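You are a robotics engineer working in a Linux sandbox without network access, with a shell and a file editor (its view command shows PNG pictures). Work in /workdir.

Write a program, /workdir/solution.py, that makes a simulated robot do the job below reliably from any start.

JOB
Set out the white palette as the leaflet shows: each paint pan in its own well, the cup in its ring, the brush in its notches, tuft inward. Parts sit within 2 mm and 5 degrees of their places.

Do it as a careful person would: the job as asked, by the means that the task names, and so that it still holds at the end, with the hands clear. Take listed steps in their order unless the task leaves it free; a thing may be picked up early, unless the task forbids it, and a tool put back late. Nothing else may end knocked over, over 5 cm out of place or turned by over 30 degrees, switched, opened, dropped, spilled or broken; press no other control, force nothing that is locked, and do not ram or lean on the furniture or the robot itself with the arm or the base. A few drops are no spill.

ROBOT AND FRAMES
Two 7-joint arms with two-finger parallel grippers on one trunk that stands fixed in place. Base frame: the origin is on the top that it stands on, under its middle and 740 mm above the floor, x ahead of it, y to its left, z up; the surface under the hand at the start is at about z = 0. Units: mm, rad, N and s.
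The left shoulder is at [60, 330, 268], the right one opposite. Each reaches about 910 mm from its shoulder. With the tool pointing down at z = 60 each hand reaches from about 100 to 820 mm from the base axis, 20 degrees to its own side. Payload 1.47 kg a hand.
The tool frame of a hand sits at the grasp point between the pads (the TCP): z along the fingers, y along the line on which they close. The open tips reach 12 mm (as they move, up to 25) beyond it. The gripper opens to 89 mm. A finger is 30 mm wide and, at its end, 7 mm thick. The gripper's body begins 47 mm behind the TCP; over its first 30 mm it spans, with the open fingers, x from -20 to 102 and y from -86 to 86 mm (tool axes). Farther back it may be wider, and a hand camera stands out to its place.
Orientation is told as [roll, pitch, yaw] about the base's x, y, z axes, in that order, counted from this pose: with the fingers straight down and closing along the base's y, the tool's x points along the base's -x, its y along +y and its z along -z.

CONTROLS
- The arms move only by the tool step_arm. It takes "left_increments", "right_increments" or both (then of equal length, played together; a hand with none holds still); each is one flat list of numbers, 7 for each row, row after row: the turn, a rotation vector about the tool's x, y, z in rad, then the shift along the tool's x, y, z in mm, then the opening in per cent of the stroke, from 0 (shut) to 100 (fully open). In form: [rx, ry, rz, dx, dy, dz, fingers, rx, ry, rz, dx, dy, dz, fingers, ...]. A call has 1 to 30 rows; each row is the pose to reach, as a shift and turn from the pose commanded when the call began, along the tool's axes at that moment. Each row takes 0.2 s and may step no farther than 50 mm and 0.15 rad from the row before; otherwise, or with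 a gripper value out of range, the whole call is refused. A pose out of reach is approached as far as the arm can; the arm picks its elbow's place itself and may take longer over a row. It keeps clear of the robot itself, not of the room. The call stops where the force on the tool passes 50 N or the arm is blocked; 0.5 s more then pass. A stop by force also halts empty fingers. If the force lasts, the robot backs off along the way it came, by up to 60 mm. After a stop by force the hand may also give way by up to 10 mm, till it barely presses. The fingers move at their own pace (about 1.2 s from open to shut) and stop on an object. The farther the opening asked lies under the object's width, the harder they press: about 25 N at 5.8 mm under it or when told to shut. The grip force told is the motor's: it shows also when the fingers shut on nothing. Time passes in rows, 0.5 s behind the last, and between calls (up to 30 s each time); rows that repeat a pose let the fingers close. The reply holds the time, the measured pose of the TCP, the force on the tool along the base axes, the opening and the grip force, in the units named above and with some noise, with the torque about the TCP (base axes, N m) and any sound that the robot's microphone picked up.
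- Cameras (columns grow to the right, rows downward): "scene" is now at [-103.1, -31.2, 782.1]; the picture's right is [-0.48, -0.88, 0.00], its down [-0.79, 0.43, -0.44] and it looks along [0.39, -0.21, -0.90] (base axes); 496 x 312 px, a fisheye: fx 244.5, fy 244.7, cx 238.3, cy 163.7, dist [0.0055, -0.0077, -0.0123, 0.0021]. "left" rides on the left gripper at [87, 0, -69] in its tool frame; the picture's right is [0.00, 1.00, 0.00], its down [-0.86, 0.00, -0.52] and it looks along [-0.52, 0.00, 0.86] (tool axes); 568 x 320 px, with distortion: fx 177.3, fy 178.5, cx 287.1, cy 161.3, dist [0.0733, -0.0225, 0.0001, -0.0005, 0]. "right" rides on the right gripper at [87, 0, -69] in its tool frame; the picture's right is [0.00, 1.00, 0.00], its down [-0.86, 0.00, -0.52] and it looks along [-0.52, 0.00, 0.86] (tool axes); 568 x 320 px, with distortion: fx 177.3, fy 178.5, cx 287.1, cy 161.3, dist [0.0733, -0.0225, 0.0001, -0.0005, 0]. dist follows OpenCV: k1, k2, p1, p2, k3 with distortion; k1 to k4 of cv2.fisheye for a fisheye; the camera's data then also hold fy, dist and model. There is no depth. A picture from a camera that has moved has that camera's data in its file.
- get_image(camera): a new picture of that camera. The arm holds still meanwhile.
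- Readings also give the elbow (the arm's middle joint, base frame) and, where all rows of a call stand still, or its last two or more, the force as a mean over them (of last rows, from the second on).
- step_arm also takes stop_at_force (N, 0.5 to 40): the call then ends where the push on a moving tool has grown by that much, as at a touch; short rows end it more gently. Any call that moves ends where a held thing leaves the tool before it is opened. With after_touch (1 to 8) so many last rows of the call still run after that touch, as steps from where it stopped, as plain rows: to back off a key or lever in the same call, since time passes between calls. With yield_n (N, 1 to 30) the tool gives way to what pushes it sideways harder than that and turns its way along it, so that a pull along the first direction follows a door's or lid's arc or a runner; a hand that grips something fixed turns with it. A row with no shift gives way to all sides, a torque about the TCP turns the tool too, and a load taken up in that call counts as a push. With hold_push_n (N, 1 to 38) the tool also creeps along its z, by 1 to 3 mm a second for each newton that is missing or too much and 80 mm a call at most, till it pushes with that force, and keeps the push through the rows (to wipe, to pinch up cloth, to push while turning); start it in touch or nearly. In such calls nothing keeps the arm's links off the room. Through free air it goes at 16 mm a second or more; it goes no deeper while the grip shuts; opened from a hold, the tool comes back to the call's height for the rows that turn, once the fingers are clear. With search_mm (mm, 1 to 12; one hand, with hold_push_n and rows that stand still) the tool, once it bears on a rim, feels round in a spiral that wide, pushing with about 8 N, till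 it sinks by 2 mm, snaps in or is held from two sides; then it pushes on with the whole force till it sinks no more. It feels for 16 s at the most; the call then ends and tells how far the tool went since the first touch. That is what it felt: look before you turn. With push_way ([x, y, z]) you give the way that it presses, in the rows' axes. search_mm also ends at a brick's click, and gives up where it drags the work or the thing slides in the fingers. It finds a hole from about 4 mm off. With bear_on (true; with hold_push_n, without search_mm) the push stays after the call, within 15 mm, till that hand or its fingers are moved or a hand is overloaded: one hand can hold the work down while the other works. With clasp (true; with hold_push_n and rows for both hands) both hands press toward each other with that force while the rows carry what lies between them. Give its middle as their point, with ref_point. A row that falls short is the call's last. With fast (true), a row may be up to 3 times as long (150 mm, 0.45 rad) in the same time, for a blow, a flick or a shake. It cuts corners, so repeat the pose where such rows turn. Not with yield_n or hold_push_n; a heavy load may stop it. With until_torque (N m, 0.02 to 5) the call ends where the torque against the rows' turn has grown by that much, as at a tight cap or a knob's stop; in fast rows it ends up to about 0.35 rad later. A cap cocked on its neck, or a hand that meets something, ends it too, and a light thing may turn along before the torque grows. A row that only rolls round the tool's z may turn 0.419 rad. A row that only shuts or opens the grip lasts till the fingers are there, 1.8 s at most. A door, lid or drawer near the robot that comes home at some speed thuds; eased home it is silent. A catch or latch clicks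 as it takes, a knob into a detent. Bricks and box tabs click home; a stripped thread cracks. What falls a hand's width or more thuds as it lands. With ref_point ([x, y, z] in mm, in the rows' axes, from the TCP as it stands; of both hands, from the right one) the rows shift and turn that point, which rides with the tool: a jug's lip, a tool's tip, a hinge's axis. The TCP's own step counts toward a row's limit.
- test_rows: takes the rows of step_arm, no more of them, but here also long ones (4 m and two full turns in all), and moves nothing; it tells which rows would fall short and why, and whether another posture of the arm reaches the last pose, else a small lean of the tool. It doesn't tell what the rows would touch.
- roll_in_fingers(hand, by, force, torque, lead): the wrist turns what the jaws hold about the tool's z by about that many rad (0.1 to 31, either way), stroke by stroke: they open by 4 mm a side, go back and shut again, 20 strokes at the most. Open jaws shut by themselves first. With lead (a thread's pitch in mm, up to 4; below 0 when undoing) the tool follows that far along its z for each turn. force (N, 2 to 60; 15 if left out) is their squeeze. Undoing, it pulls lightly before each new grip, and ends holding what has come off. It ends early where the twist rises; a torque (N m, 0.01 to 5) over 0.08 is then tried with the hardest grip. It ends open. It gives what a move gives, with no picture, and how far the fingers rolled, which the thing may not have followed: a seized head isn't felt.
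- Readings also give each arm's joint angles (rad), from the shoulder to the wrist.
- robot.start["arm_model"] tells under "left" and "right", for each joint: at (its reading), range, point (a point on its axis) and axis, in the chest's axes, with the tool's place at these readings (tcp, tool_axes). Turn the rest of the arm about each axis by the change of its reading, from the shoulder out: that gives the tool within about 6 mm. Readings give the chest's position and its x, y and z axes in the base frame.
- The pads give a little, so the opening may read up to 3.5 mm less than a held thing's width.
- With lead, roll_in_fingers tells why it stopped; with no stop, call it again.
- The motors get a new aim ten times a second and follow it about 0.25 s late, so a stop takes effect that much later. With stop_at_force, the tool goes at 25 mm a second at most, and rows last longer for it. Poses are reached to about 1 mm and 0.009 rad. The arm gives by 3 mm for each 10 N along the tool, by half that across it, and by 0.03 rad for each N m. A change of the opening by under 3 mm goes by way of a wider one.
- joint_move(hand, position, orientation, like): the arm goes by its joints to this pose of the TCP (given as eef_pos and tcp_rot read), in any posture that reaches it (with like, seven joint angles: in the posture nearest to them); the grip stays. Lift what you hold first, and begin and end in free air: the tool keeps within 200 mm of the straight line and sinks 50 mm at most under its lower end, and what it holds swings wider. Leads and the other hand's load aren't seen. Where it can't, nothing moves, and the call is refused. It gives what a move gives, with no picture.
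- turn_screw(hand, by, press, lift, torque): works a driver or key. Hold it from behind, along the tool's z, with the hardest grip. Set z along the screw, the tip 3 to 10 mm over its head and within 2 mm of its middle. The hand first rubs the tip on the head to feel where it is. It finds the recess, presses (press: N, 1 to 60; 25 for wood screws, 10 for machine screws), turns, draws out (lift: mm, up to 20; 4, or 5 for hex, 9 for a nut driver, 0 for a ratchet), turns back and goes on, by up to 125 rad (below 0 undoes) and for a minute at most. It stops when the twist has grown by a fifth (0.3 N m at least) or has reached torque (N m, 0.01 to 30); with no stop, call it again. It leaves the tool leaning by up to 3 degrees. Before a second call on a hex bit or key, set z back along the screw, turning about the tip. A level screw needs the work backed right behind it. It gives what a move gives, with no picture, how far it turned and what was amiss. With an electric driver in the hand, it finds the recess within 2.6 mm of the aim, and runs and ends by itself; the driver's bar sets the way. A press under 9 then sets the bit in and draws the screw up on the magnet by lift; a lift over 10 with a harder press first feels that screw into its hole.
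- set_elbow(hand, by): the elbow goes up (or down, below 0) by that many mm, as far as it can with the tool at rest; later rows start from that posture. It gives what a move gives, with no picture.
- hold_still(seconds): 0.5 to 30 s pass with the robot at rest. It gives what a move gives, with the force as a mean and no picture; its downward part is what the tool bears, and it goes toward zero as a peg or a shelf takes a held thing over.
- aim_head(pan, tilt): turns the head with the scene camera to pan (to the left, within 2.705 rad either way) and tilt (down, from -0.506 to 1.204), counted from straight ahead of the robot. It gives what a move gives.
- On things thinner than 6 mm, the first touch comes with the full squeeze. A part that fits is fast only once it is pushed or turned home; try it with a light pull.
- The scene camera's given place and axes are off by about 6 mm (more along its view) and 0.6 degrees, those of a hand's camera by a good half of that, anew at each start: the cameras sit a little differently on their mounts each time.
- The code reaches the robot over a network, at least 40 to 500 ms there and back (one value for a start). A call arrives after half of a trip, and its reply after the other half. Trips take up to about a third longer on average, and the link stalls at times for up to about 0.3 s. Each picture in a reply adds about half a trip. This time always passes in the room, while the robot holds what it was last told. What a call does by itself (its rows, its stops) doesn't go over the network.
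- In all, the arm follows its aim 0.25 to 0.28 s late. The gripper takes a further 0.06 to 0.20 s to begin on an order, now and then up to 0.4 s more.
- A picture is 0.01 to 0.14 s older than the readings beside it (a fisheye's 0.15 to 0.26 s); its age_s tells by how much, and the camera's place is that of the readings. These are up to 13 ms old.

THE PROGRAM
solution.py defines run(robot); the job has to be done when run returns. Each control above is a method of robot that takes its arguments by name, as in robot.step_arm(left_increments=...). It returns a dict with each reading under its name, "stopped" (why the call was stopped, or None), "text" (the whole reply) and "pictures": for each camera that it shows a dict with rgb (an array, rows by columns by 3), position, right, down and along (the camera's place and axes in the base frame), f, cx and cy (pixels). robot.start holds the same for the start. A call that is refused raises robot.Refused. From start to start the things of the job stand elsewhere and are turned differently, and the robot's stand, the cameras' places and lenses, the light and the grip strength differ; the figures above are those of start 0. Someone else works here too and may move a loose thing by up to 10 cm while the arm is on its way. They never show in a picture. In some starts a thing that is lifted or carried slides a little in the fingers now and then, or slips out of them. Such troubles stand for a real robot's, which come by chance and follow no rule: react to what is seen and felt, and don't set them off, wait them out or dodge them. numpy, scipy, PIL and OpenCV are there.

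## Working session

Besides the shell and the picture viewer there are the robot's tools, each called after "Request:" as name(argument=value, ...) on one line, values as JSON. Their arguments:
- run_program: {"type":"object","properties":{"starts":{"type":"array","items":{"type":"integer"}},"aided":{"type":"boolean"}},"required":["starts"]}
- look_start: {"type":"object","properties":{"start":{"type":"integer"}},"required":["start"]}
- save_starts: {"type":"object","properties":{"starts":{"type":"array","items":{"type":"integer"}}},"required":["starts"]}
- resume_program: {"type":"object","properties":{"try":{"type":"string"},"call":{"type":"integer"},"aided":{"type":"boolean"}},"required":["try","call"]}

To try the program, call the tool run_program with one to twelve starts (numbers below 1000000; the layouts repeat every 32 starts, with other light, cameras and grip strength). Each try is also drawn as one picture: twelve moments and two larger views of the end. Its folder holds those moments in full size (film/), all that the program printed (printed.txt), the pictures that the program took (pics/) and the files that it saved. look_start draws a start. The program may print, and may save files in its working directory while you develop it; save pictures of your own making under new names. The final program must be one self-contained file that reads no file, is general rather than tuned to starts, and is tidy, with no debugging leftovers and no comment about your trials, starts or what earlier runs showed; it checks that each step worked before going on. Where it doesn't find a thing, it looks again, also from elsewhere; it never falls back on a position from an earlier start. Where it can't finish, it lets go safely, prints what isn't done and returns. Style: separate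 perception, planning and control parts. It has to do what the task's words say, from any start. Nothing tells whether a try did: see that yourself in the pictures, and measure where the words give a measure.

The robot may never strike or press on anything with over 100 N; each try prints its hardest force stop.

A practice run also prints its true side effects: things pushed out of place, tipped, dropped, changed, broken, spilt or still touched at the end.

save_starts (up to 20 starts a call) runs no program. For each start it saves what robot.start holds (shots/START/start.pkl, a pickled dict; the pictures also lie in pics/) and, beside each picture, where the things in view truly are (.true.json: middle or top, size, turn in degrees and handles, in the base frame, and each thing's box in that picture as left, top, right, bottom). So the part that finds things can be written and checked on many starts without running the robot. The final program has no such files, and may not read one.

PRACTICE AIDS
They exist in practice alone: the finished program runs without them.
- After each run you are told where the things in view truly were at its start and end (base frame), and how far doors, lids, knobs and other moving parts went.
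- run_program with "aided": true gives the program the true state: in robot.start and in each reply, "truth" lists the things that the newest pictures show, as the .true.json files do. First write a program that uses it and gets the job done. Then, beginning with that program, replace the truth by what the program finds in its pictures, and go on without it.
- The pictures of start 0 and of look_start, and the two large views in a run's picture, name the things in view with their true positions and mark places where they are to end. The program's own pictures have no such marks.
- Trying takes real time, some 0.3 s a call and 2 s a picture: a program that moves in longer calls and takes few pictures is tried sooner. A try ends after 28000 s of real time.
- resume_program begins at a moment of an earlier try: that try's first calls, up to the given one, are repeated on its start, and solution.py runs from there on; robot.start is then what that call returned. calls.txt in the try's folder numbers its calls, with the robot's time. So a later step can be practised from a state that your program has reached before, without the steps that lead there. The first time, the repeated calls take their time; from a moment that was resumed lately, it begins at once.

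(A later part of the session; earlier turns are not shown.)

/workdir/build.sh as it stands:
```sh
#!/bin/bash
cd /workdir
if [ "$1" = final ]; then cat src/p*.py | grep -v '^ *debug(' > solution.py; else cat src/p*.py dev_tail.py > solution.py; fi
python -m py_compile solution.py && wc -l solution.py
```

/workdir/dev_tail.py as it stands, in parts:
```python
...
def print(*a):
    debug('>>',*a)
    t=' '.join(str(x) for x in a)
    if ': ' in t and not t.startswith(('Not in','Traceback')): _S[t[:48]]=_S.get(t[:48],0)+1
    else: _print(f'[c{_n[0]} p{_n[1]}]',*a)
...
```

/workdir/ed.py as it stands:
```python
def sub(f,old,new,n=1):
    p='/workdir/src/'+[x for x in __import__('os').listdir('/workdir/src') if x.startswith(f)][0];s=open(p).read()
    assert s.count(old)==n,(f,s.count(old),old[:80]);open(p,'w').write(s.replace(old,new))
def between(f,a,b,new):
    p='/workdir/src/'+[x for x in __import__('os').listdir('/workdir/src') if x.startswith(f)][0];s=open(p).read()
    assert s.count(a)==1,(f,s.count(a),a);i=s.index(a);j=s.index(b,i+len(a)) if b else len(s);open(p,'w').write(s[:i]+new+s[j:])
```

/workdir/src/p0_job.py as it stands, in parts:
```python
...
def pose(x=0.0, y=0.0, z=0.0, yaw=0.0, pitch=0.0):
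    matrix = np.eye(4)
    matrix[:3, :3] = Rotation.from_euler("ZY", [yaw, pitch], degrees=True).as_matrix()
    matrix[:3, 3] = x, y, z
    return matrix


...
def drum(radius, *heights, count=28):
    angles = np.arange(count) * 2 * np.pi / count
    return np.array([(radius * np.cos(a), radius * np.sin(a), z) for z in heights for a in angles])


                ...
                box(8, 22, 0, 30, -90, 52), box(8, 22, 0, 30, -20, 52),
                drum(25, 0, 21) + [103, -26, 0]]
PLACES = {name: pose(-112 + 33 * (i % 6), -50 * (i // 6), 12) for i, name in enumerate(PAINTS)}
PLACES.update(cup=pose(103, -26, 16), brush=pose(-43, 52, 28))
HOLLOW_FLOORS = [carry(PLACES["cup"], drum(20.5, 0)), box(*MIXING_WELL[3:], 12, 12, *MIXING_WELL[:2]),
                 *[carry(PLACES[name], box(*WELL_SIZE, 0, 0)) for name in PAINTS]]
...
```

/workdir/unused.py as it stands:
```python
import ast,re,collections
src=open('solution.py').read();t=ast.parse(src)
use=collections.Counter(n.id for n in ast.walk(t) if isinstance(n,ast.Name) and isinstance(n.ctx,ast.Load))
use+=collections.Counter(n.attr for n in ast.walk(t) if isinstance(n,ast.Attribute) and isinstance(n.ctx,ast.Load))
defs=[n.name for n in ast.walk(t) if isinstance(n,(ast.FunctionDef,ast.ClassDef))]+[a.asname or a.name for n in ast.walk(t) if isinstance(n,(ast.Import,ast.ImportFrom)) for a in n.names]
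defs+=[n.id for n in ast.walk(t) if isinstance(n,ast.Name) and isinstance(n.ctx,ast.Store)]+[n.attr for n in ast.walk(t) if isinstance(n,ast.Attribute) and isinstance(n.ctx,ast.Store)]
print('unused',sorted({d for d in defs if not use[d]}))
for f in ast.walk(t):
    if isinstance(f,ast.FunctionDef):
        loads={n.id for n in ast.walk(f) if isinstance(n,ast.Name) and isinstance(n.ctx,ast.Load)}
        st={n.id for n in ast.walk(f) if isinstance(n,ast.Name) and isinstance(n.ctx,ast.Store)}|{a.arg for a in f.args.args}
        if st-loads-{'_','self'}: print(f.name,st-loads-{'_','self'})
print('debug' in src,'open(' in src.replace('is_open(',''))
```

View /workdir/v/a.png

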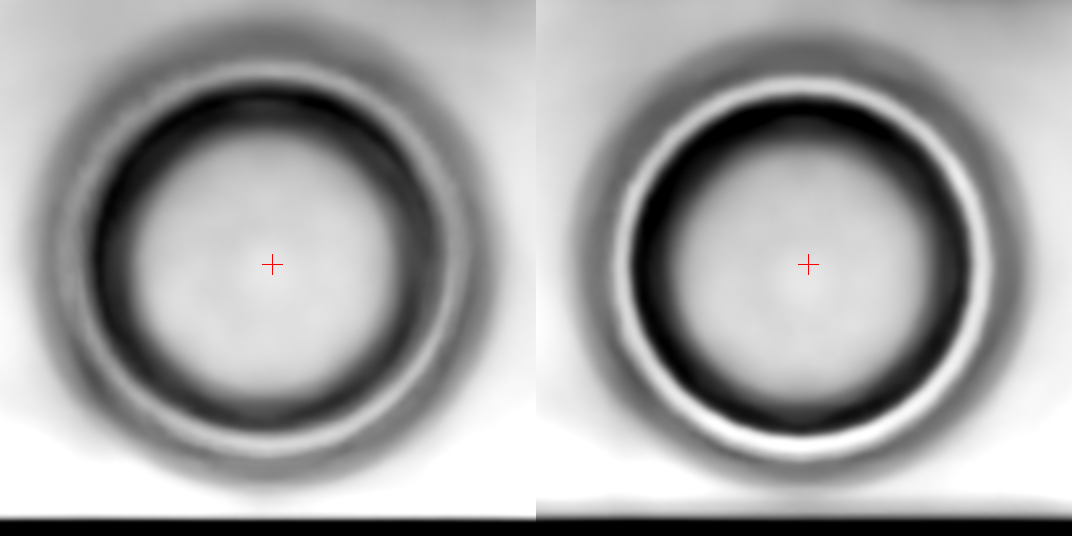

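```bash
cd /workdir; python - <<'EOF'
from ed import *
sub('p0','[103, -26, 0]','[103, -27, 0]')
sub('p0','pose(103, -26, 16)','pose(103, -27, 16)')
sub('p0','drum(20.5, 0)','drum(21, 0)')
EOF
grep -n "\-26" src/*.py; cat leaf.py; ls v | head -80; grep -l -i "leaf" *.py
```

```text
import pickle,cv2,numpy as np
from scipy.ndimage import map_coordinates
from scipy.optimize import least_squares
L=pickle.load(open('runs/004_start0/log.pkl','rb'))
# rough pixel of yellow, blue, teal, black
seed={0:[(350,166),(260,165),(347,142),(262,141)],1:[(356,182),(256,181),(351,155),(259,154)],3:[(331,179),(236,177),(330,153),(241,152)],4:[(346,191),(243,192),(341,165),(248,165)]}
W=np.array([[-112,0],[53,0],[-112,-50],[53,-50]],np.float32)
X,Y=np.meshgrid(np.arange(-145,145,.2),np.arange(85,-85,-.2));outs=[]
for i,s in seed.items():
    p=L[i]['pic'];K=np.array([[p['f'],0,p['cx']],[0,p['fy'],p['cy']],[0,0,1]])
    n=cv2.undistortPoints(np.float32(s)[:,None],K,p['dist'])[:,0]
    H=cv2.getPerspectiveTransform(W,n)
    def px(H,x,y):
        P=np.stack([x,y,np.ones_like(x)],-1)@H.T
        return cv2.projectPoints((P/P[...,2:]).reshape(-1,3),np.zeros(3),np.zeros(3),K,p['dist'])[0].reshape(x.shape+(2,))
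    im=p['rgb'].astype(float)
    def samp(uv): return np.stack([map_coordinates(im[...,c],[uv[...,1],uv[...,0]],order=3) for c in range(3)],-1)
    for it in range(4):
        a,b=[],[]
        for k in range(6):
            for y in(0,-50):
                x=-112+33*k;gx,gy=np.meshgrid(np.arange(-16,16.1,1.)+x,np.arange(-22,22.1,1.)+y);v=samp(px(H,gx,gy))
                bg=np.median(np.r_[v[0],v[-1],v[:,0],v[:,-1]],0);w=np.clip(np.linalg.norm(v-bg,axis=2)-8,0,25)
                c=np.array([(w*gx).sum(),(w*gy).sum()])/w.sum();a.append((x,y));q=H@[*c,1];b.append(q[:2]/q[2])
        # plate corners lend the homography its far side
        H=cv2.findHomography(np.array(a,float),np.array(b))[0]
    outs.append(samp(px(H,X,Y)))
im=np.clip(np.vstack([o[50:400] for o in outs])*1.8,0,255).astype(np.uint8)
im=np.ascontiguousarray(im[...,::-1])
for x in(-135,-122.5,-90,-20,-7,13.5,36.5,135):
    c=int((x+145)*5)
    for k in range(4):
        cv2.line(im,(c,k*350+10),(c,k*350+70),(0,255,255),1);cv2.line(im,(c,k*350+160),(c,k*350+200),(0,255,255),1)
cv2.imwrite('v/a.png',im)
a.png
b.png
c.png
sc0.png
sc1.png
sc2.png
sc3.png
tp_0.txt
tp_12.txt
tp_4.txt
tp_8.txt
final_v1.py
solution.py
t78.py
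t_room.py
```

View /workdir/start0/pics/000_scene.png

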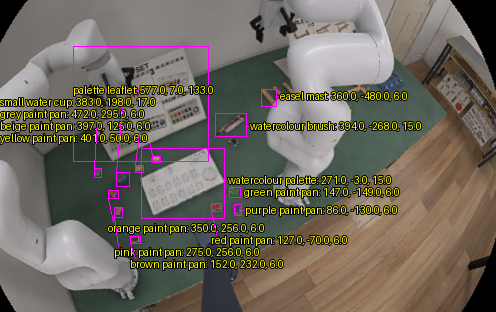

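```bash
cd /workdir; python leaf.py; python - <<'EOF'
import pickle,cv2,numpy as np
L=pickle.load(open('/workdir/runs/004_start0/log.pkl','rb'))
print(len(L))
cv2.imwrite('/workdir/v/b.png',cv2.resize(np.clip(L[1]['pic']['rgb'][...,::-1]*1.5,0,255).astype(np.uint8),None,fx=2.4,fy=2.4,interpolation=cv2.INTER_CUBIC))
EOF
```

```text
15
```

View /workdir/v/a.png

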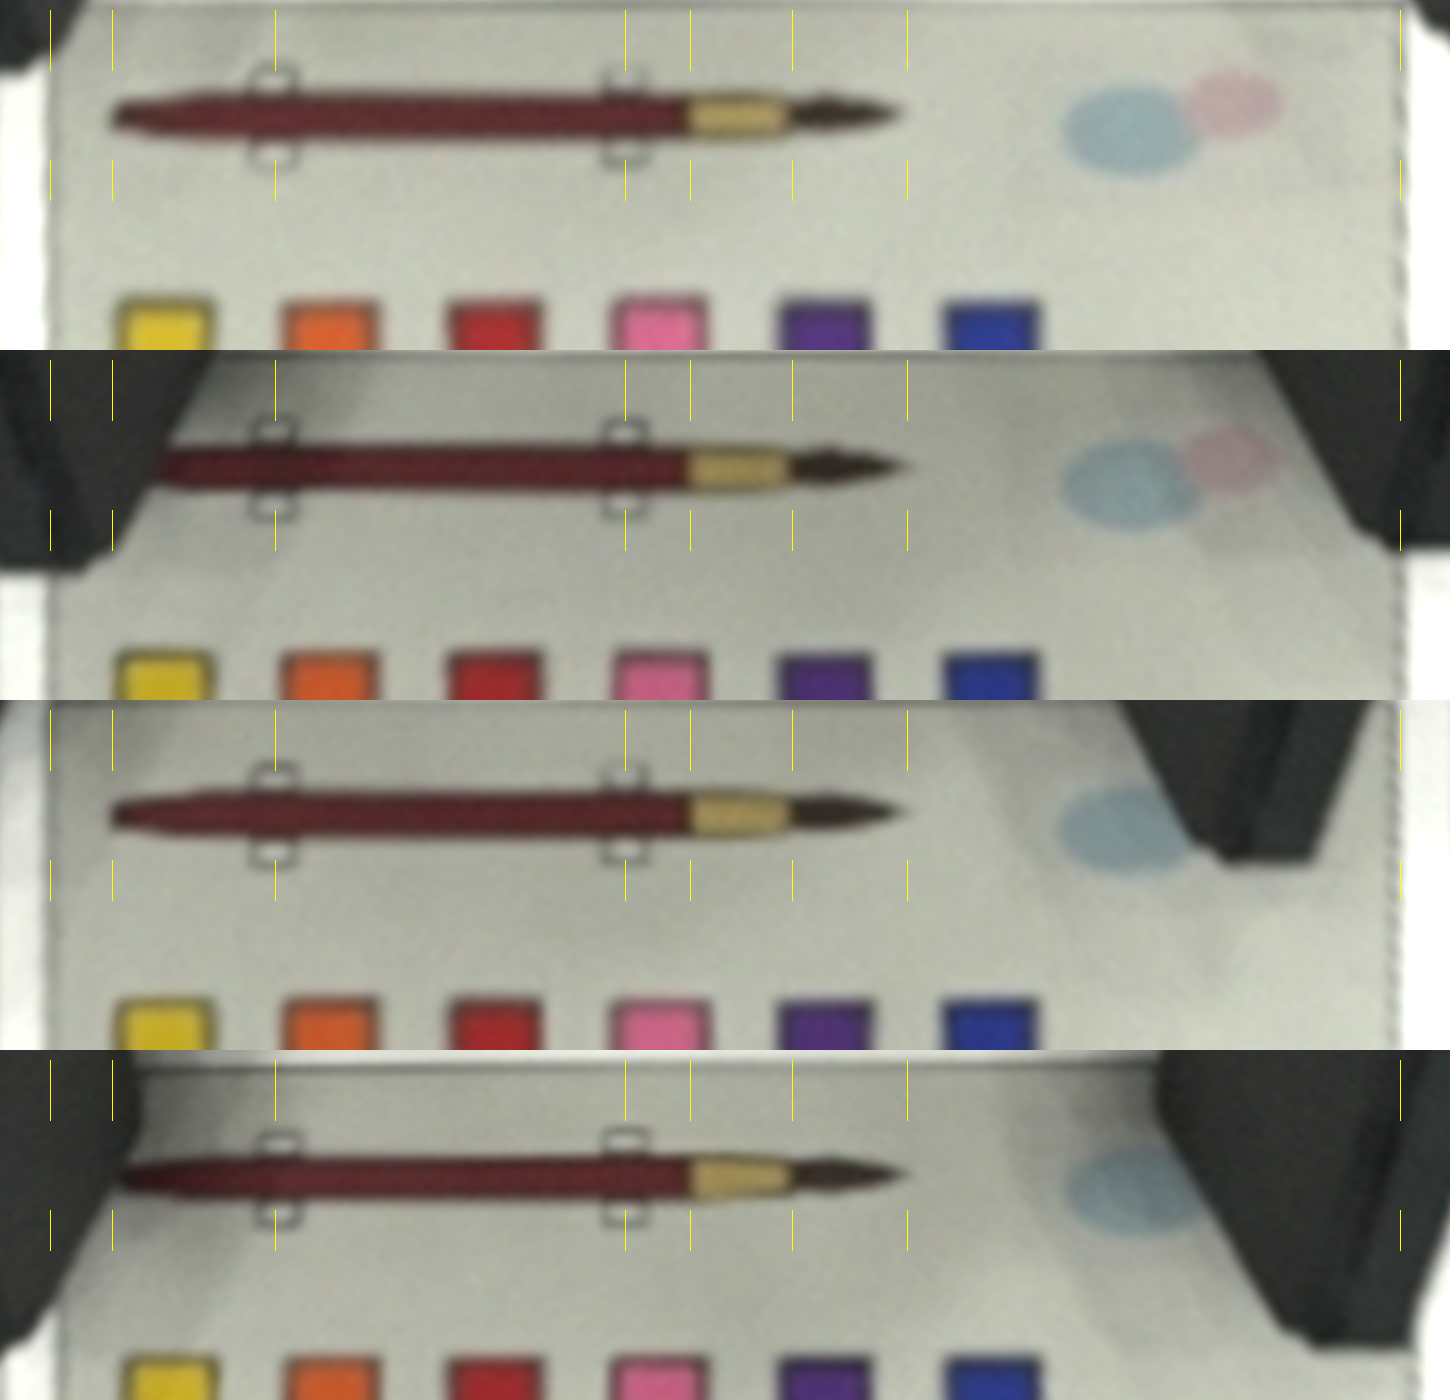

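View /workdir/v/b.png

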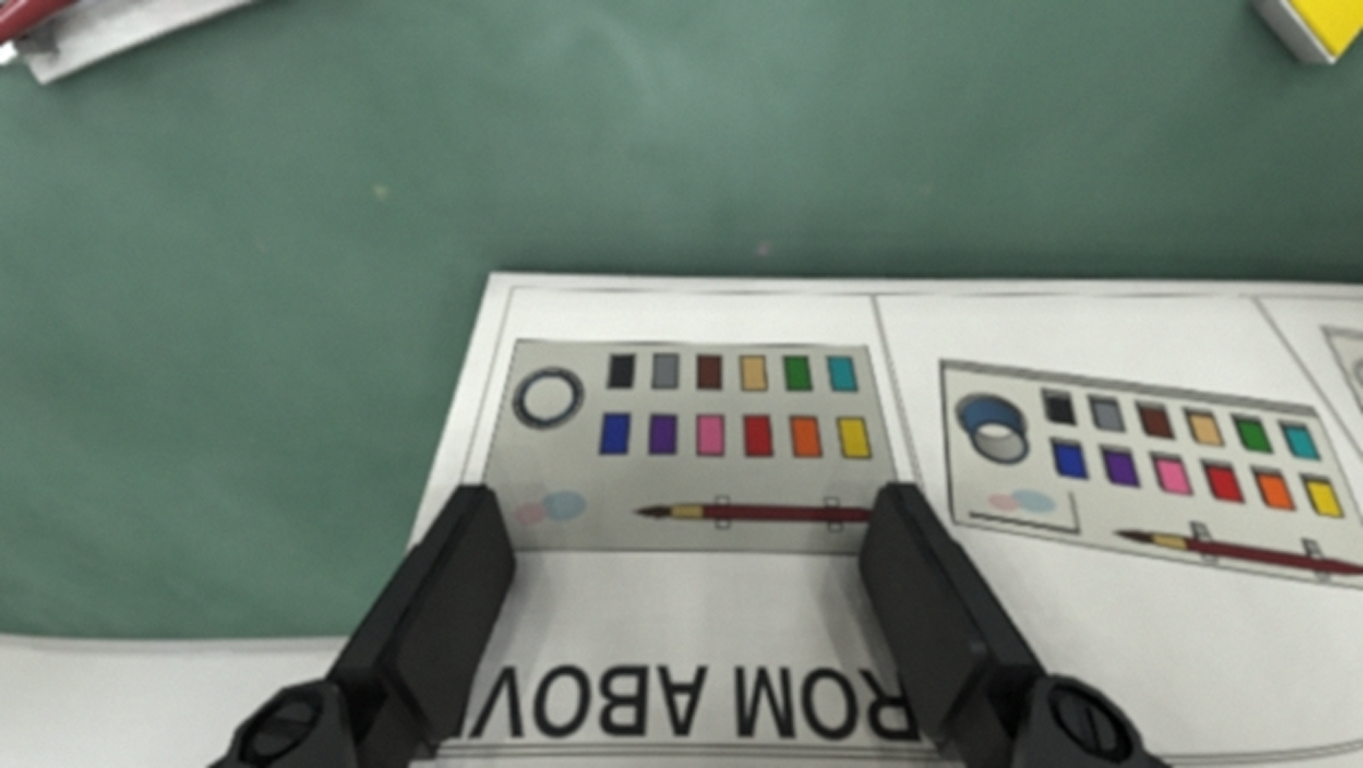

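```bash
cd /workdir; ./build.sh
```

```text
2429 solution.py
```

Request:
run_program(starts=[97,100,101,103,107,111,114,115,130,142], aided=true)

```text
start 97: the program ran to its end; ended at 682 s after 405 calls; force stops 0; side effects: none; picture: runs/051_start97/film.png
truly, at the start (base frame, mm): watercolour palette middle [244.0, 27.0, 15.0], turned 179.0 degrees; yellow paint pan middle [140.0, 218.0, 6.0], turned -106.0 degrees; orange paint pan middle [259.0, 162.0, 6.0], turned 179.0 degrees; red paint pan middle [249.0, -226.0, 6.0], turned 147.0 degrees; pink paint pan middle [140.0, 286.0, 6.0], turned 168.0 degrees; purple paint pan middle [289.0, -127.0, 6.0], turned 9.0 degrees; blue paint pan middle [120.0, -203.0, 6.0], turned 121.0 degrees; teal paint pan middle [371.0, -266.0, 6.0], turned 135.0 degrees; green paint pan middle [193.0, -112.0, 6.0], turned -121.0 degrees; beige paint pan middle [257.0, 366.0, 6.0], turned 159.0 degrees; brown paint pan middle [240.0, 276.0, 6.0], turned -107.0 degrees; grey paint pan middle [363.0, 250.0, 6.0], turned -151.0 degrees; black paint pan middle [436.0, -188.0, 6.0], turned -129.0 degrees; small water cup middle [322.0, 382.0, 17.0], turned -94.0 degrees; watercolour brush middle [347.0, -149.0, 15.0], turned 0.0 degrees; palette leaflet middle [555.0, 69.0, 133.0], turned -79.0 degrees
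truly, at the end (base frame, mm): watercolour palette middle [244.0, 27.0, 15.0], turned 179.0 degrees; yellow paint pan middle [356.0, 26.0, 18.0], turned -1.0 degrees; orange paint pan middle [323.0, 25.0, 18.0], turned 179.0 degrees; red paint pan middle [290.0, 27.0, 18.0], turned 179.0 degrees; pink paint pan middle [257.0, 26.0, 18.0], turned 179.0 degrees; purple paint pan middle [224.0, 27.0, 18.0], turned -1.0 degrees; blue paint pan middle [191.0, 28.0, 18.0], turned -1.0 degrees; teal paint pan middle [357.0, 76.0, 18.0], turned -1.0 degrees; green paint pan middle [324.0, 76.0, 18.0], turned 179.0 degrees; beige paint pan middle [291.0, 77.0, 18.0], turned 179.0 degrees; brown paint pan middle [258.0, 76.0, 18.0], turned 179.0 degrees; grey paint pan middle [225.0, 77.0, 18.0], turned 179.0 degrees; black paint pan middle [192.0, 77.0, 18.0], turned -1.0 degrees; small water cup middle [141.0, 56.0, 33.0], turned 115.0 degrees; watercolour brush middle [287.0, -26.0, 28.0], turned 88.0 degrees; easel mast middle [360.0, -380.0, 6.0], turned 0.0 degrees
[c405 p75] The palette is set out.

[c405 p75] palette [243.7  26.3] 179.3 cpu 92 clock 681.7

start 100: the program ran to its end; ended at 886 s after 438 calls; force stops 0; side effects: none; picture: runs/051_start100/film.png
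truly, at the start (base frame, mm): watercolour palette middle [286.0, -4.0, 15.0], turned -90.0 degrees; yellow paint pan middle [151.0, 287.0, 6.0], turned 13.0 degrees; orange paint pan middle [294.0, 170.0, 6.0], turned 68.0 degrees; red paint pan middle [420.0, 31.0, 6.0], turned 158.0 degrees; pink paint pan middle [307.0, 290.0, 6.0], turned 18.0 degrees; purple paint pan middle [300.0, -279.0, 6.0], turned -6.0 degrees; blue paint pan middle [502.0, -264.0, 6.0], turned -108.0 degrees; teal paint pan middle [109.0, -72.0, 6.0], turned 9.0 degrees; green paint pan middle [178.0, -170.0, 6.0], turned -96.0 degrees; beige paint pan middle [398.0, 199.0, 6.0], turned 125.0 degrees; brown paint pan middle [160.0, -105.0, 6.0], turned -145.0 degrees; grey paint pan middle [138.0, 29.0, 6.0], turned 47.0 degrees; black paint pan middle [232.0, -364.0, 6.0], turned -64.0 degrees; small water cup middle [68.0, 160.0, 17.0], turned 66.0 degrees; watercolour brush middle [383.0, -196.0, 15.0], turned 1.0 degrees; brush rest middle [383.0, -211.0, 9.0], turned -89.0 degrees
truly, at the end (base frame, mm): watercolour palette middle [286.0, -4.0, 15.0], turned -90.0 degrees; yellow paint pan middle [285.0, 109.0, 18.0], turned -90.0 degrees; orange paint pan middle [286.0, 75.0, 18.0], turned 90.0 degrees; red paint pan middle [285.0, 42.0, 18.0], turned 90.0 degrees; pink paint pan middle [286.0, 10.0, 18.0], turned -90.0 degrees; purple paint pan middle [286.0, -24.0, 18.0], turned 90.0 degrees; blue paint pan middle [285.0, -57.0, 18.0], turned -90.0 degrees; teal paint pan middle [235.0, 108.0, 18.0], turned -90.0 degrees; green paint pan middle [236.0, 75.0, 18.0], turned -90.0 degrees; beige paint pan middle [236.0, 42.0, 18.0], turned 90.0 degrees; brown paint pan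 middle [235.0, 10.0, 18.0], turned -90.0 degrees; grey paint pan middle [236.0, -23.0, 18.0], turned 90.0 degrees; black paint pan middle [236.0, -56.0, 18.0], turned 90.0 degrees; small water cup middle [259.0, -106.0, 33.0], turned 126.0 degrees; watercolour brush middle [337.0, 39.0, 28.0], turned -180.0 degrees; brush rest middle [383.0, -211.0, 9.0], turned -89.0 degrees
[c438 p75] The palette is set out.
yellow: the fingers did not close on it
[c438 p75] palette [285.5  -2.7] -89.9 cpu 100 clock 885.6

start 101: the program ran to its end; ended at 791 s after 398 calls; force stops 0; side effects: none; picture: runs/051_start101/film.png
truly, at the start (base frame, mm): watercolour palette middle [183.0, 91.0, 15.0], turned 84.0 degrees; yellow paint pan middle [370.0, 371.0, 6.0], turned 110.0 degrees; red paint pan middle [147.0, -265.0, 6.0], turned -23.0 degrees; pink paint pan middle [358.0, 495.0, 6.0], turned -11.0 degrees; purple paint pan middle [300.0, -291.0, 6.0], turned 162.0 degrees; blue paint pan middle [116.0, -90.0, 6.0], turned 158.0 degrees; teal paint pan middle [410.0, -135.0, 6.0], turned 98.0 degrees; green paint pan middle [174.0, -115.0, 6.0], turned -86.0 degrees; beige paint pan middle [331.0, 270.0, 6.0], turned -78.0 degrees; brown paint pan middle [348.0, 157.0, 6.0], turned -93.0 degrees; grey paint pan middle [332.0, 43.0, 6.0], turned 16.0 degrees; black paint pan middle [401.0, -257.0, 6.0], turned -101.0 degrees; small water cup middle [38.0, 205.0, 17.0], turned 21.0 degrees; watercolour brush middle [343.0, -81.0, 15.0], turned -12.0 degrees; palette leaflet middle [567.0, 148.0, 133.0], turned -87.0 degrees; easel mast middle [360.0, -380.0, 6.0], turned 0.0 degrees
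truly, at the end (base frame, mm): watercolour palette middle [183.0, 91.0, 15.0], turned 84.0 degrees; yellow paint pan middle [171.0, -20.0, 18.0], turned 84.0 degrees; orange paint pan middle [174.0, 13.0, 18.0], turned 84.0 degrees; red paint pan middle [177.0, 45.0, 18.0], turned -96.0 degrees; pink paint pan middle [181.0, 78.0, 18.0], turned -97.0 degrees; purple paint pan middle [185.0, 110.0, 18.0], turned -96.0 degrees; blue paint pan middle [189.0, 143.0, 18.0], turned -96.0 degrees; teal paint pan middle [220.0, -26.0, 18.0], turned 84.0 degrees; green paint pan middle [223.0, 7.0, 18.0], turned -96.0 degrees; beige paint pan middle [227.0, 40.0, 18.0], turned -96.0 degrees; brown paint pan middle [231.0, 73.0, 18.0], turned -96.0 degrees; grey paint pan middle [234.0, 105.0, 18.0], turned 84.0 degrees; black paint pan middle [238.0, 139.0, 18.0], turned -96.0 degrees; small water cup middle [220.0, 190.0, 33.0], turned 106.0 degrees; watercolour brush middle [127.0, 54.0, 28.0], turned -6.0 degrees; easel mast middle [360.0, -380.0, 6.0], turned 0.0 degrees
[c398 p75] The palette is set out.
purple: it is no longer there; purple: it is not where it was
[c398 p75] palette [183.4  90.6] 83.7 cpu 96 clock 790.5

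start 103: the program ran to its end; ended at 809 s after 478 calls; force stops 0; side effects: none; picture: runs/051_start103/film.png
truly, at the start (base frame, mm): watercolour palette middle [140.0, 116.0, 15.0], turned -89.0 degrees; yellow paint pan middle [174.0, 418.0, 6.0], turned -93.0 degrees; orange paint pan middle [283.0, 98.0, 6.0], turned 42.0 degrees; red paint pan middle [218.0, -182.0, 6.0], turned -94.0 degrees; pink paint pan middle [337.0, 251.0, 6.0], turned 70.0 degrees; purple paint pan middle [346.0, -170.0, 6.0], turned 89.0 degrees; blue paint pan middle [124.0, -62.0, 6.0], turned 37.0 degrees; teal paint pan middle [107.0, -193.0, 6.0], turned 114.0 degrees; green paint pan middle [268.0, -27.0, 6.0], turned -107.0 degrees; beige paint pan middle [402.0, 297.0, 6.0], turned -177.0 degrees; brown paint pan middle [287.0, 392.0, 6.0], turned -138.0 degrees; grey paint pan middle [367.0, 58.0, 6.0], turned 140.0 degrees; black paint pan middle [218.0, -241.0, 6.0], turned -68.0 degrees; small water cup middle [237.0, 523.0, 17.0], turned 104.0 degrees; watercolour brush middle [354.0, -52.0, 15.0], turned -35.0 degrees; palette leaflet middle [541.0, 130.0, 133.0], turned -87.0 degrees
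truly, at the end (base frame, mm): watercolour palette middle [140.0, 116.0, 15.0], turned -89.0 degrees; yellow paint pan middle [139.0, 228.0, 18.0], turned -89.0 degrees; orange paint pan middle [140.0, 195.0, 18.0], turned -90.0 degrees; red paint pan middle [139.0, 161.0, 18.0], turned -90.0 degrees; pink paint pan middle [140.0, 128.0, 18.0], turned 91.0 degrees; purple paint pan middle [141.0, 96.0, 18.0], turned 91.0 degrees; blue paint pan middle [141.0, 62.0, 18.0], turned 91.0 degrees; teal paint pan middle [89.0, 227.0, 18.0], turned -89.0 degrees; green paint pan middle [90.0, 194.0, 18.0], turned -89.0 degrees; beige paint pan middle [90.0, 161.0, 18.0], turned 91.0 degrees; brown paint pan middle [91.0, 128.0, 18.0], turned 91.0 degrees; grey paint pan middle [90.0, 95.0, 18.0], turned -89.0 degrees; black paint pan middle [91.0, 62.0, 18.0], turned -89.0 degrees; small water cup middle [114.0, 12.0, 33.0], turned -16.0 degrees; watercolour brush middle [192.0, 160.0, 28.0], turned -180.0 degrees; easel mast middle [360.0, -380.0, 6.0], turned 0.0 degrees
[c478 p74] The palette is set out.
beige: the arm did not get through
[c478 p74] palette [140.4 115.8] -89.4 cpu 92 clock 808.5

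start 107: the program ran to its end; ended at 737 s after 436 calls; force stops 0; side effects: none; picture: runs/051_start107/film.png
truly, at the start (base frame, mm): watercolour palette middle [325.0, 483.0, 15.0], turned 93.0 degrees; yellow paint pan middle [155.0, 781.0, 6.0], turned 89.0 degrees; orange paint pan middle [104.0, 580.0, 6.0], turned -18.0 degrees; red paint pan middle [144.0, 142.0, 6.0], turned -27.0 degrees; pink paint pan middle [224.0, 787.0, 6.0], turned -174.0 degrees; purple paint pan middle [198.0, 356.0, 6.0], turned 10.0 degrees; blue paint pan middle [295.0, 244.0, 6.0], turned -91.0 degrees; teal paint pan middle [174.0, 525.0, 6.0], turned -27.0 degrees; green paint pan middle [123.0, 416.0, 6.0], turned -106.0 degrees; beige paint pan middle [165.0, 596.0, 6.0], turned -173.0 degrees; brown paint pan middle [122.0, 649.0, 6.0], turned 135.0 degrees; grey paint pan middle [411.0, 731.0, 6.0], turned -87.0 degrees; black paint pan middle [179.0, 217.0, 6.0], turned -104.0 degrees; small water cup middle [370.0, 675.0, 17.0], turned -136.0 degrees; watercolour brush middle [376.0, 192.0, 15.0], turned -3.0 degrees; easel mast middle [360.0, 20.0, 6.0], turned 0.0 degrees
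truly, at the end (base frame, mm): watercolour palette middle [325.0, 483.0, 15.0], turned 93.0 degrees; yellow paint pan middle [330.0, 371.0, 18.0], turned 93.0 degrees; orange paint pan middle [329.0, 404.0, 18.0], turned -87.0 degrees; red paint pan middle [327.0, 438.0, 18.0], turned 93.0 degrees; pink paint pan middle [325.0, 470.0, 18.0], turned 93.0 degrees; purple paint pan middle [324.0, 503.0, 18.0], turned 93.0 degrees; blue paint pan middle [323.0, 536.0, 18.0], turned -87.0 degrees; teal paint pan middle [380.0, 374.0, 18.0], turned -87.0 degrees; green paint pan middle [379.0, 407.0, 18.0], turned -87.0 degrees; beige paint pan middle [377.0, 439.0, 18.0], turned 93.0 degrees; brown paint pan middle [375.0, 472.0, 18.0], turned 93.0 degrees; grey paint pan middle [374.0, 506.0, 18.0], turned -87.0 degrees; black paint pan middle [372.0, 538.0, 18.0], turned -87.0 degrees; small water cup middle [347.0, 587.0, 33.0], turned -135.0 degrees; watercolour brush middle [274.0, 438.0, 28.0], turned 3.0 degrees; easel leaflet middle [549.0, -350.0, 133.0], turned -90.0 degrees
[c436 p84] The palette is set out.
orange: the fingers did not close on it
[c436 p84] palette [324.1 483.4] 92.7 cpu 89 clock 736.5

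start 111: the program ran to its end; ended at 756 s after 426 calls; force stops 0; side effects: none; picture: runs/051_start111/film.png
truly, at the start (base frame, mm): watercolour palette middle [294.0, 25.0, 15.0], turned -89.0 degrees; yellow paint pan middle [123.0, 51.0, 6.0], turned -126.0 degrees; orange paint pan middle [383.0, 376.0, 6.0], turned -26.0 degrees; red paint pan middle [112.0, -159.0, 6.0], turned 159.0 degrees; pink paint pan middle [283.0, 242.0, 6.0], turned 172.0 degrees; purple paint pan middle [357.0, -170.0, 6.0], turned -92.0 degrees; blue paint pan middle [110.0, -70.0, 6.0], turned 138.0 degrees; teal paint pan middle [176.0, 2.0, 6.0], turned 176.0 degrees; green paint pan middle [307.0, -160.0, 6.0], turned -106.0 degrees; beige paint pan middle [125.0, 204.0, 6.0], turned 39.0 degrees; grey paint pan middle [141.0, 119.0, 6.0], turned 27.0 degrees; black paint pan middle [262.0, -206.0, 6.0], turned -110.0 degrees; small water cup middle [502.0, 285.0, 17.0], turned -76.0 degrees; watercolour brush middle [414.0, -264.0, 15.0], turned 1.0 degrees; palette leaflet middle [551.0, 13.0, 133.0], turned -93.0 degrees; brush rest middle [413.0, -279.0, 9.0], turned -89.0 degrees
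truly, at the end (base frame, mm): watercolour palette middle [294.0, 25.0, 15.0], turned -89.0 degrees; yellow paint pan middle [292.0, 138.0, 18.0], turned -90.0 degrees; orange paint pan middle [293.0, 105.0, 18.0], turned -89.0 degrees; red paint pan middle [293.0, 71.0, 18.0], turned -89.0 degrees; pink paint pan middle [293.0, 38.0, 18.0], turned 91.0 degrees; purple paint pan middle [294.0, 5.0, 18.0], turned -90.0 degrees; blue paint pan middle [295.0, -28.0, 18.0], turned 91.0 degrees; teal paint pan middle [243.0, 136.0, 18.0], turned 91.0 degrees; green paint pan middle [242.0, 104.0, 18.0], turned -89.0 degrees; beige paint pan middle [243.0, 70.0, 18.0], turned 91.0 degrees; brown paint pan middle [243.0, 37.0, 18.0], turned -89.0 degrees; grey paint pan middle [244.0, 4.0, 18.0], turned -89.0 degrees; black paint pan middle [244.0, -28.0, 18.0], turned -89.0 degrees; small water cup middle [269.0, -79.0, 33.0], turned -135.0 degrees; watercolour brush middle [345.0, 69.0, 28.0], turned -179.0 degrees; brush rest middle [414.0, -279.0, 9.0], turned -89.0 degrees
[c426 p82] The palette is set out.

[c426 p82] palette [293.6  24.4] -89.0 cpu 90 clock 755.9

start 114: the program ran to its end; ended at 837 s after 514 calls; force stops 0; side effects: none; picture: runs/051_start114/film.png
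truly, at the start (base frame, mm): watercolour palette middle [310.0, 78.0, 15.0], turned -90.0 degrees; yellow paint pan middle [515.0, 380.0, 6.0], turned -29.0 degrees; orange paint pan middle [263.0, 326.0, 6.0], turned -1.0 degrees; red paint pan middle [143.0, 50.0, 6.0], turned 5.0 degrees; pink paint pan middle [75.0, 57.0, 6.0], turned -133.0 degrees; purple paint pan middle [312.0, -315.0, 6.0], turned -83.0 degrees; blue paint pan middle [236.0, -323.0, 6.0], turned -58.0 degrees; teal paint pan middle [107.0, -12.0, 6.0], turned -73.0 degrees; green paint pan middle [149.0, -113.0, 6.0], turned -91.0 degrees; beige paint pan middle [326.0, 377.0, 6.0], turned -32.0 degrees; brown paint pan middle [343.0, 463.0, 6.0], turned 145.0 degrees; grey paint pan middle [172.0, 218.0, 6.0], turned 13.0 degrees; black paint pan middle [182.0, -263.0, 6.0], turned -108.0 degrees; small water cup middle [184.0, 378.0, 17.0], turned -116.0 degrees; watercolour brush middle [392.0, -192.0, 15.0], turned 5.0 degrees; palette leaflet middle [521.0, 106.0, 133.0], turned -89.0 degrees
truly, at the end (base frame, mm): watercolour palette middle [310.0, 78.0, 15.0], turned -90.0 degrees; yellow paint pan middle [309.0, 190.0, 18.0], turned 90.0 degrees; orange paint pan middle [309.0, 156.0, 18.0], turned -89.0 degrees; red paint pan middle [310.0, 124.0, 18.0], turned 90.0 degrees; pink paint pan middle [309.0, 91.0, 18.0], turned -89.0 degrees; purple paint pan middle [309.0, 57.0, 18.0], turned -90.0 degrees; blue paint pan middle [309.0, 25.0, 18.0], turned -90.0 degrees; teal paint pan middle [259.0, 189.0, 18.0], turned -90.0 degrees; green paint pan middle [259.0, 157.0, 18.0], turned -90.0 degrees; beige paint pan middle [260.0, 124.0, 18.0], turned -90.0 degrees;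 brown paint pan middle [259.0, 91.0, 18.0], turned 90.0 degrees; grey paint pan middle [259.0, 58.0, 18.0], turned -90.0 degrees; black paint pan middle [260.0, 24.0, 18.0], turned 90.0 degrees; small water cup middle [283.0, -26.0, 33.0], turned 178.0 degrees; watercolour brush middle [362.0, 121.0, 28.0], turned 180.0 degrees; easel mast middle [360.0, -380.0, 6.0], turned 0.0 degrees
[c514 p82] The palette is set out.
teal: it left the fingers
[c514 p82] palette [308.5  77.9] -89.6 cpu 104 clock 836.8

start 115: the program ran to its end; ended at 749 s after 416 calls; force stops 0; side effects: none; picture: runs/051_start115/film.png
truly, at the start (base frame, mm): watercolour palette middle [312.0, -27.0, 15.0], turned -92.0 degrees; yellow paint pan middle [43.0, 189.0, 6.0], turned 148.0 degrees; orange paint pan middle [404.0, 306.0, 6.0], turned -167.0 degrees; red paint pan middle [178.0, -54.0, 6.0], turned 38.0 degrees; pink paint pan middle [206.0, 253.0, 6.0], turned 120.0 degrees; purple paint pan middle [485.0, -305.0, 6.0], turned 43.0 degrees; blue paint pan middle [214.0, -276.0, 6.0], turned -16.0 degrees; teal paint pan middle [106.0, -30.0, 6.0], turned -180.0 degrees; green paint pan middle [166.0, -217.0, 6.0], turned -45.0 degrees; beige paint pan middle [274.0, 264.0, 6.0], turned 145.0 degrees; brown paint pan middle [176.0, 102.0, 6.0], turned -45.0 degrees; grey paint pan middle [361.0, 156.0, 6.0], turned -9.0 degrees; black paint pan middle [318.0, -289.0, 6.0], turned -96.0 degrees; small water cup middle [291.0, 193.0, 17.0], turned -74.0 degrees; watercolour brush middle [386.0, -268.0, 15.0], turned 13.0 degrees; palette leaflet middle [559.0, -8.0, 133.0], turned -99.0 degrees
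truly, at the end (base frame, mm): watercolour palette middle [312.0, -27.0, 15.0], turned -92.0 degrees; yellow paint pan middle [316.0, 85.0, 18.0], turned -92.0 degrees; orange paint pan middle [315.0, 52.0, 18.0], turned 88.0 degrees; red paint pan middle [314.0, 18.0, 18.0], turned 88.0 degrees; pink paint pan middle [313.0, -14.0, 18.0], turned 88.0 degrees; purple paint pan middle [312.0, -48.0, 18.0], turned 88.0 degrees; blue paint pan middle [309.0, -80.0, 18.0], turned 88.0 degrees; teal paint pan middle [266.0, 86.0, 18.0], turned 87.0 degrees; green paint pan middle [266.0, 54.0, 18.0], turned -92.0 degrees; beige paint pan middle [263.0, 20.0, 18.0], turned 88.0 degrees; brown paint pan middle [262.0, -13.0, 18.0], turned -92.0 degrees; grey paint pan middle [261.0, -46.0, 18.0], turned -92.0 degrees; black paint pan middle [260.0, -78.0, 18.0], turned -92.0 degrees; small water cup middle [281.0, -129.0, 33.0], turned -75.0 degrees; watercolour brush middle [367.0, 14.0, 28.0], turned 178.0 degrees; brush rest middle [389.0, -282.0, 9.0], turned -78.0 degrees
[c416 p78] The palette is set out.
yellow: the fingers did not close on it
[c416 p78] palette [312.4 -26.4] -92.1 cpu 95 clock 749.2

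start 130: the program ran to its end; ended at 736 s after 471 calls; force stops 0; side effects: none; picture: runs/051_start130/film.png
truly, at the start (base frame, mm): watercolour palette middle [181.0, 549.0, 15.0], turned 79.0 degrees; yellow paint pan middle [355.0, 580.0, 6.0], turned 118.0 degrees; orange paint pan middle [338.0, 812.0, 6.0], turned 82.0 degrees; red paint pan middle [115.0, 217.0, 6.0], turned -69.0 degrees; pink paint pan middle [260.0, 858.0, 6.0], turned 38.0 degrees; purple paint pan middle [199.0, 146.0, 6.0], turned 56.0 degrees; blue paint pan middle [250.0, 354.0, 6.0], turned 24.0 degrees; teal paint pan middle [338.0, 64.0, 6.0], turned 77.0 degrees; green paint pan middle [305.0, 329.0, 6.0], turned -88.0 degrees; beige paint pan middle [473.0, 743.0, 6.0], turned -90.0 degrees; brown paint pan middle [379.0, 413.0, 6.0], turned 115.0 degrees; grey paint pan middle [377.0, 652.0, 6.0], turned -120.0 degrees; black paint pan middle [311.0, 147.0, 6.0], turned -74.0 degrees; small water cup middle [227.0, 747.0, 17.0], turned 149.0 degrees; watercolour brush middle [416.0, 248.0, 15.0], turned 4.0 degrees; easel mast middle [360.0, 20.0, 6.0], turned 0.0 degrees
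truly, at the end (base frame, mm): watercolour palette middle [181.0, 549.0, 15.0], turned 79.0 degrees; yellow paint pan middle [159.0, 440.0, 18.0], turned -101.0 degrees; orange paint pan middle [165.0, 471.0, 18.0], turned 79.0 degrees; red paint pan middle [172.0, 504.0, 18.0], turned 79.0 degrees; pink paint pan middle [178.0, 536.0, 18.0], turned -101.0 degrees; purple paint pan middle [184.0, 568.0, 18.0], turned 79.0 degrees; blue paint pan middle [191.0, 601.0, 18.0], turned 79.0 degrees; teal paint pan middle [208.0, 430.0, 18.0], turned -101.0 degrees; green paint pan middle [214.0, 462.0, 18.0], turned 79.0 degrees; beige paint pan middle [221.0, 494.0, 18.0], turned -101.0 degrees; brown paint pan middle [227.0, 527.0, 18.0], turned 79.0 degrees; grey paint pan middle [234.0, 560.0, 18.0], turned -101.0 degrees; black paint pan middle [240.0, 591.0, 18.0], turned -101.0 degrees; small water cup middle [228.0, 645.0, 33.0], turned 138.0 degrees; watercolour brush middle [122.0, 516.0, 28.0], turned -11.0 degrees; easel leaflet middle [549.0, -350.0, 133.0], turned -90.0 degrees
[c471 p84] The palette is set out.
yellow: the fingers did not close on it
[c471 p84] palette [180.6 549.2] 78.9 cpu 81 clock 736.3

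start 142: the program ran to its end; ended at 714 s after 417 calls; force stops 0; side effects: none; picture: runs/051_start142/film.png
truly, at the start (base frame, mm): watercolour palette middle [330.0, -82.0, 15.0], turned 93.0 degrees; yellow paint pan middle [259.0, 217.0, 6.0], turned -66.0 degrees; orange paint pan middle [459.0, 276.0, 6.0], turned 82.0 degrees; red paint pan middle [205.0, -70.0, 6.0], turned 30.0 degrees; pink paint pan middle [215.0, 301.0, 6.0], turned 22.0 degrees; purple paint pan middle [189.0, -221.0, 6.0], turned -89.0 degrees; blue paint pan middle [309.0, -284.0, 6.0], turned 98.0 degrees; green paint pan middle [178.0, -326.0, 6.0], turned -84.0 degrees; beige paint pan middle [337.0, 264.0, 6.0], turned 150.0 degrees; brown paint pan middle [293.0, 114.0, 6.0], turned 151.0 degrees; grey paint pan middle [120.0, 170.0, 6.0], turned 53.0 degrees; black paint pan middle [431.0, -412.0, 6.0], turned -70.0 degrees; small water cup middle [424.0, 124.0, 17.0], turned 125.0 degrees; watercolour brush middle [369.0, -394.0, 15.0], turned -9.0 degrees; palette leaflet middle [557.0, -138.0, 133.0], turned -85.0 degrees; brush rest middle [366.0, -409.0, 9.0], turned -99.0 degrees
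truly, at the end (base frame, mm): watercolour palette middle [330.0, -82.0, 15.0], turned 93.0 degrees; yellow paint pan middle [336.0, -194.0, 18.0], turned -87.0 degrees; orange paint pan middle [334.0, -161.0, 18.0], turned 93.0 degrees; red paint pan middle [333.0, -128.0, 18.0], turned 93.0 degrees; pink paint pan middle [330.0, -96.0, 18.0], turned -87.0 degrees; purple paint pan middle [328.0, -62.0, 18.0], turned -87.0 degrees; blue paint pan middle [326.0, -30.0, 18.0], turned 93.0 degrees; teal paint pan middle [386.0, -192.0, 18.0], turned 93.0 degrees; green paint pan middle [384.0, -158.0, 18.0], turned 93.0 degrees; beige paint pan middle [382.0, -126.0, 18.0], turned 93.0 degrees; brown paint pan middle [380.0, -93.0, 18.0], turned 94.0 degrees; grey paint pan middle [378.0, -60.0, 18.0], turned -87.0 degrees; black paint pan middle [377.0, -27.0, 18.0], turned -87.0 degrees; small water cup middle [351.0, 22.0, 33.0], turned 128.0 degrees; watercolour brush middle [280.0, -128.0, 28.0], turned 3.0 degrees; brush rest middle [366.0, -409.0, 9.0], turned -99.0 degrees
[c417 p70] The palette is set out.
grey: the arm did not get through
[c417 p70] palette [329.6 -83.2] 93.4 cpu 79 clock 714.3
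```

```bash
cd /workdir; for s in 100 107 115 130 103 142 114 101; do echo "== $s"; grep -B2 -A2 ">> [a-z]*: " runs/051_start$s/debug.txt | grep -v " fit \|survey" | cut -c1-170; done; grep -h "STOP\|SOUND" runs/051_*/debug.txt | cut -c1-170
```

```text
== 100
[c54 p22] TAKE yellow [152.4 286.5   0. ] -167 right w 35.0 lean 20 cost 9.8 0.4 things 14
[c66 p23] >> yellow: the fingers did not close on it
[c72 p24] TAKE yellow [143.  294.3   0. ] -149 right w 19.0 lean 62 cost 12.9 0.9 things 14
[c92 p26] TAKE yellow [299.7 420.9   0. ] -149 left w 19 lean 0 cost 0.7 0.2 things 14
== 107
[c75 p24] TAKE orange [103.8 580.9   0. ] 162 left w 30 lean 0 cost 0.9 0.8 things 13
[c84 p25] >> orange: the fingers did not close on it
[c94 p29] toppled 0.4387215147627161 2 [147.8 596.9   0. ] 0.0 False
[c96 p30] TAKE orange [116.7 498.9   0. ] 155 left w 30 lean 35 cost 3.6 0.4 things 13
== 115
[c52 p22] TAKE yellow [ 44.6 189.8   0. ] 149 left w 30 lean 35 cost 3.8 0.2 things 14
[c60 p23] >> yellow: the fingers did not close on it
[c73 p27] toppled 0.40485382080078125 1 [ 66.6 143.8   0. ] 8.537736462515939e-07 False
[c81 p29] TAKE yellow [ 78.6 121.3   0. ] 154 left w 30 lean 12 cost 2.4 0.4 things 14
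== 130
[c46 p19] TAKE yellow [354.5 579.4   0. ] 118 left w 30 lean 35 cost 3.0 1.3 things 14
[c55 p20] >> yellow: the fingers did not close on it
[c65 p24] toppled 0.3301891187826792 2 [364.5 533.4   0. ] 8.537736462515939e-07 False
[c67 p25] TAKE yellow [350.3 509.8   0. ] 120 left w 30 lean 35 cost 3.1 1.3 things 14
== 103
[c296 p48] REFUSED joint_move it found no way there; nothing [ 89.8 160.7  97.4] [0.65, 0.39, 0.9, 2.11, -0.42, 0.82, -2.91]
[c297 p48] TEST right hand would fall short: row 1, 2 (row 1: the arm would meet the other arm; short by 10.0 mm and 0.035 rad; no clear posture reaches the last pose fro
[c297 p48] >> beige: the arm did not get through
[c306 p49] TAKE beige [300.4 140.6   0. ] 86 right w 19 lean 12 cost 1.1 2.1 things 6
[c315 p50] REFUSED joint_move it found no way there; nothing [ 90.  163.3  99.6] [1.01, 0.3, 0.45, 2.1, 0.11, 0.81, -1.79]
== 142
[c290 p51] REFUSED joint_move it found no way there; nothing [119.6 165.5  85.4] [1.02, 0.33, 0.45, 2.11, -0.21, 0.75, 0.69]
[c291 p51] TEST right hand would fall short: row 3 (row 3: the arm would meet the other arm; short by 8.0 mm and 0.052 rad; no clear posture reaches the last pose from he
[c291 p51] >> grey: the arm did not get through
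[c291 p51] TAKE grey [119.6 165.5   0. ] 52 right w 30 lean 0 cost 3.1 0.5 things 4
[c306 p53] seat grey (0, 0)
== 114
[c193 p40] TAKE teal [105.5 -11.3   0. ] 111 right w 19 lean 0 cost 1.9 0.2 things 8
[c210 p42] >> teal: it left the fingers
[c211 p42] STOP step_arm right [257.8, 189.7, 54.0] stopped in row 1 (right hand): the held thing left the tool; the commanded pose is now the measured one
== 101
[c150 p34] TAKE purple [ 300.  -291.2    0. ] 162 left w 30 lean 0 cost 0.2 1.0 things 10
[c156 p35] >> purple: it is no longer there
[c156 p35] TAKE purple [ 344.3 -234.7    0. ] 162 right w 30 lean 0 cost 0.3 0.3 things 10
[c162 p36] >> purple: it is not where it was
[c162 p36] TAKE purple [ 348.8 -229.5    0. ] 162 right w 30 lean 0 cost 0.2 0.3 things 10
[c175 p38] seat purple (0, 0)
[c211 p42] STOP step_arm right [257.8, 189.7, 54.0] stopped in row 1 (right hand): the held thing left the tool; the commanded pose is now the measured one
```

```bash
cd /workdir; ./build.sh final; python unused.py; awk 'length>120' solution.py | wc -l; cp solution.py final_v2.py; diff final_v1.py final_v2.py
```

```text
2363 solution.py
unused ['_', '__init__', 'run']
False False
0
168c168
<                 drum(25, 0, 21) + [103, -26, 0]]
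---
>                 drum(25, 0, 21) + [103, -27, 0]]
170,171c170,171
< PLACES.update(cup=pose(103, -26, 16), brush=pose(-43, 52, 28))
< HOLLOW_FLOORS = [carry(PLACES["cup"], drum(20.5, 0)), box(*MIXING_WELL[3:], 12, 12, *MIXING_WELL[:2]),
---
> PLACES.update(cup=pose(103, -27, 16), brush=pose(-43, 52, 28))
> HOLLOW_FLOORS = [carry(PLACES["cup"], drum(21, 0)), box(*MIXING_WELL[3:], 12, 12, *MIXING_WELL[:2]),
```

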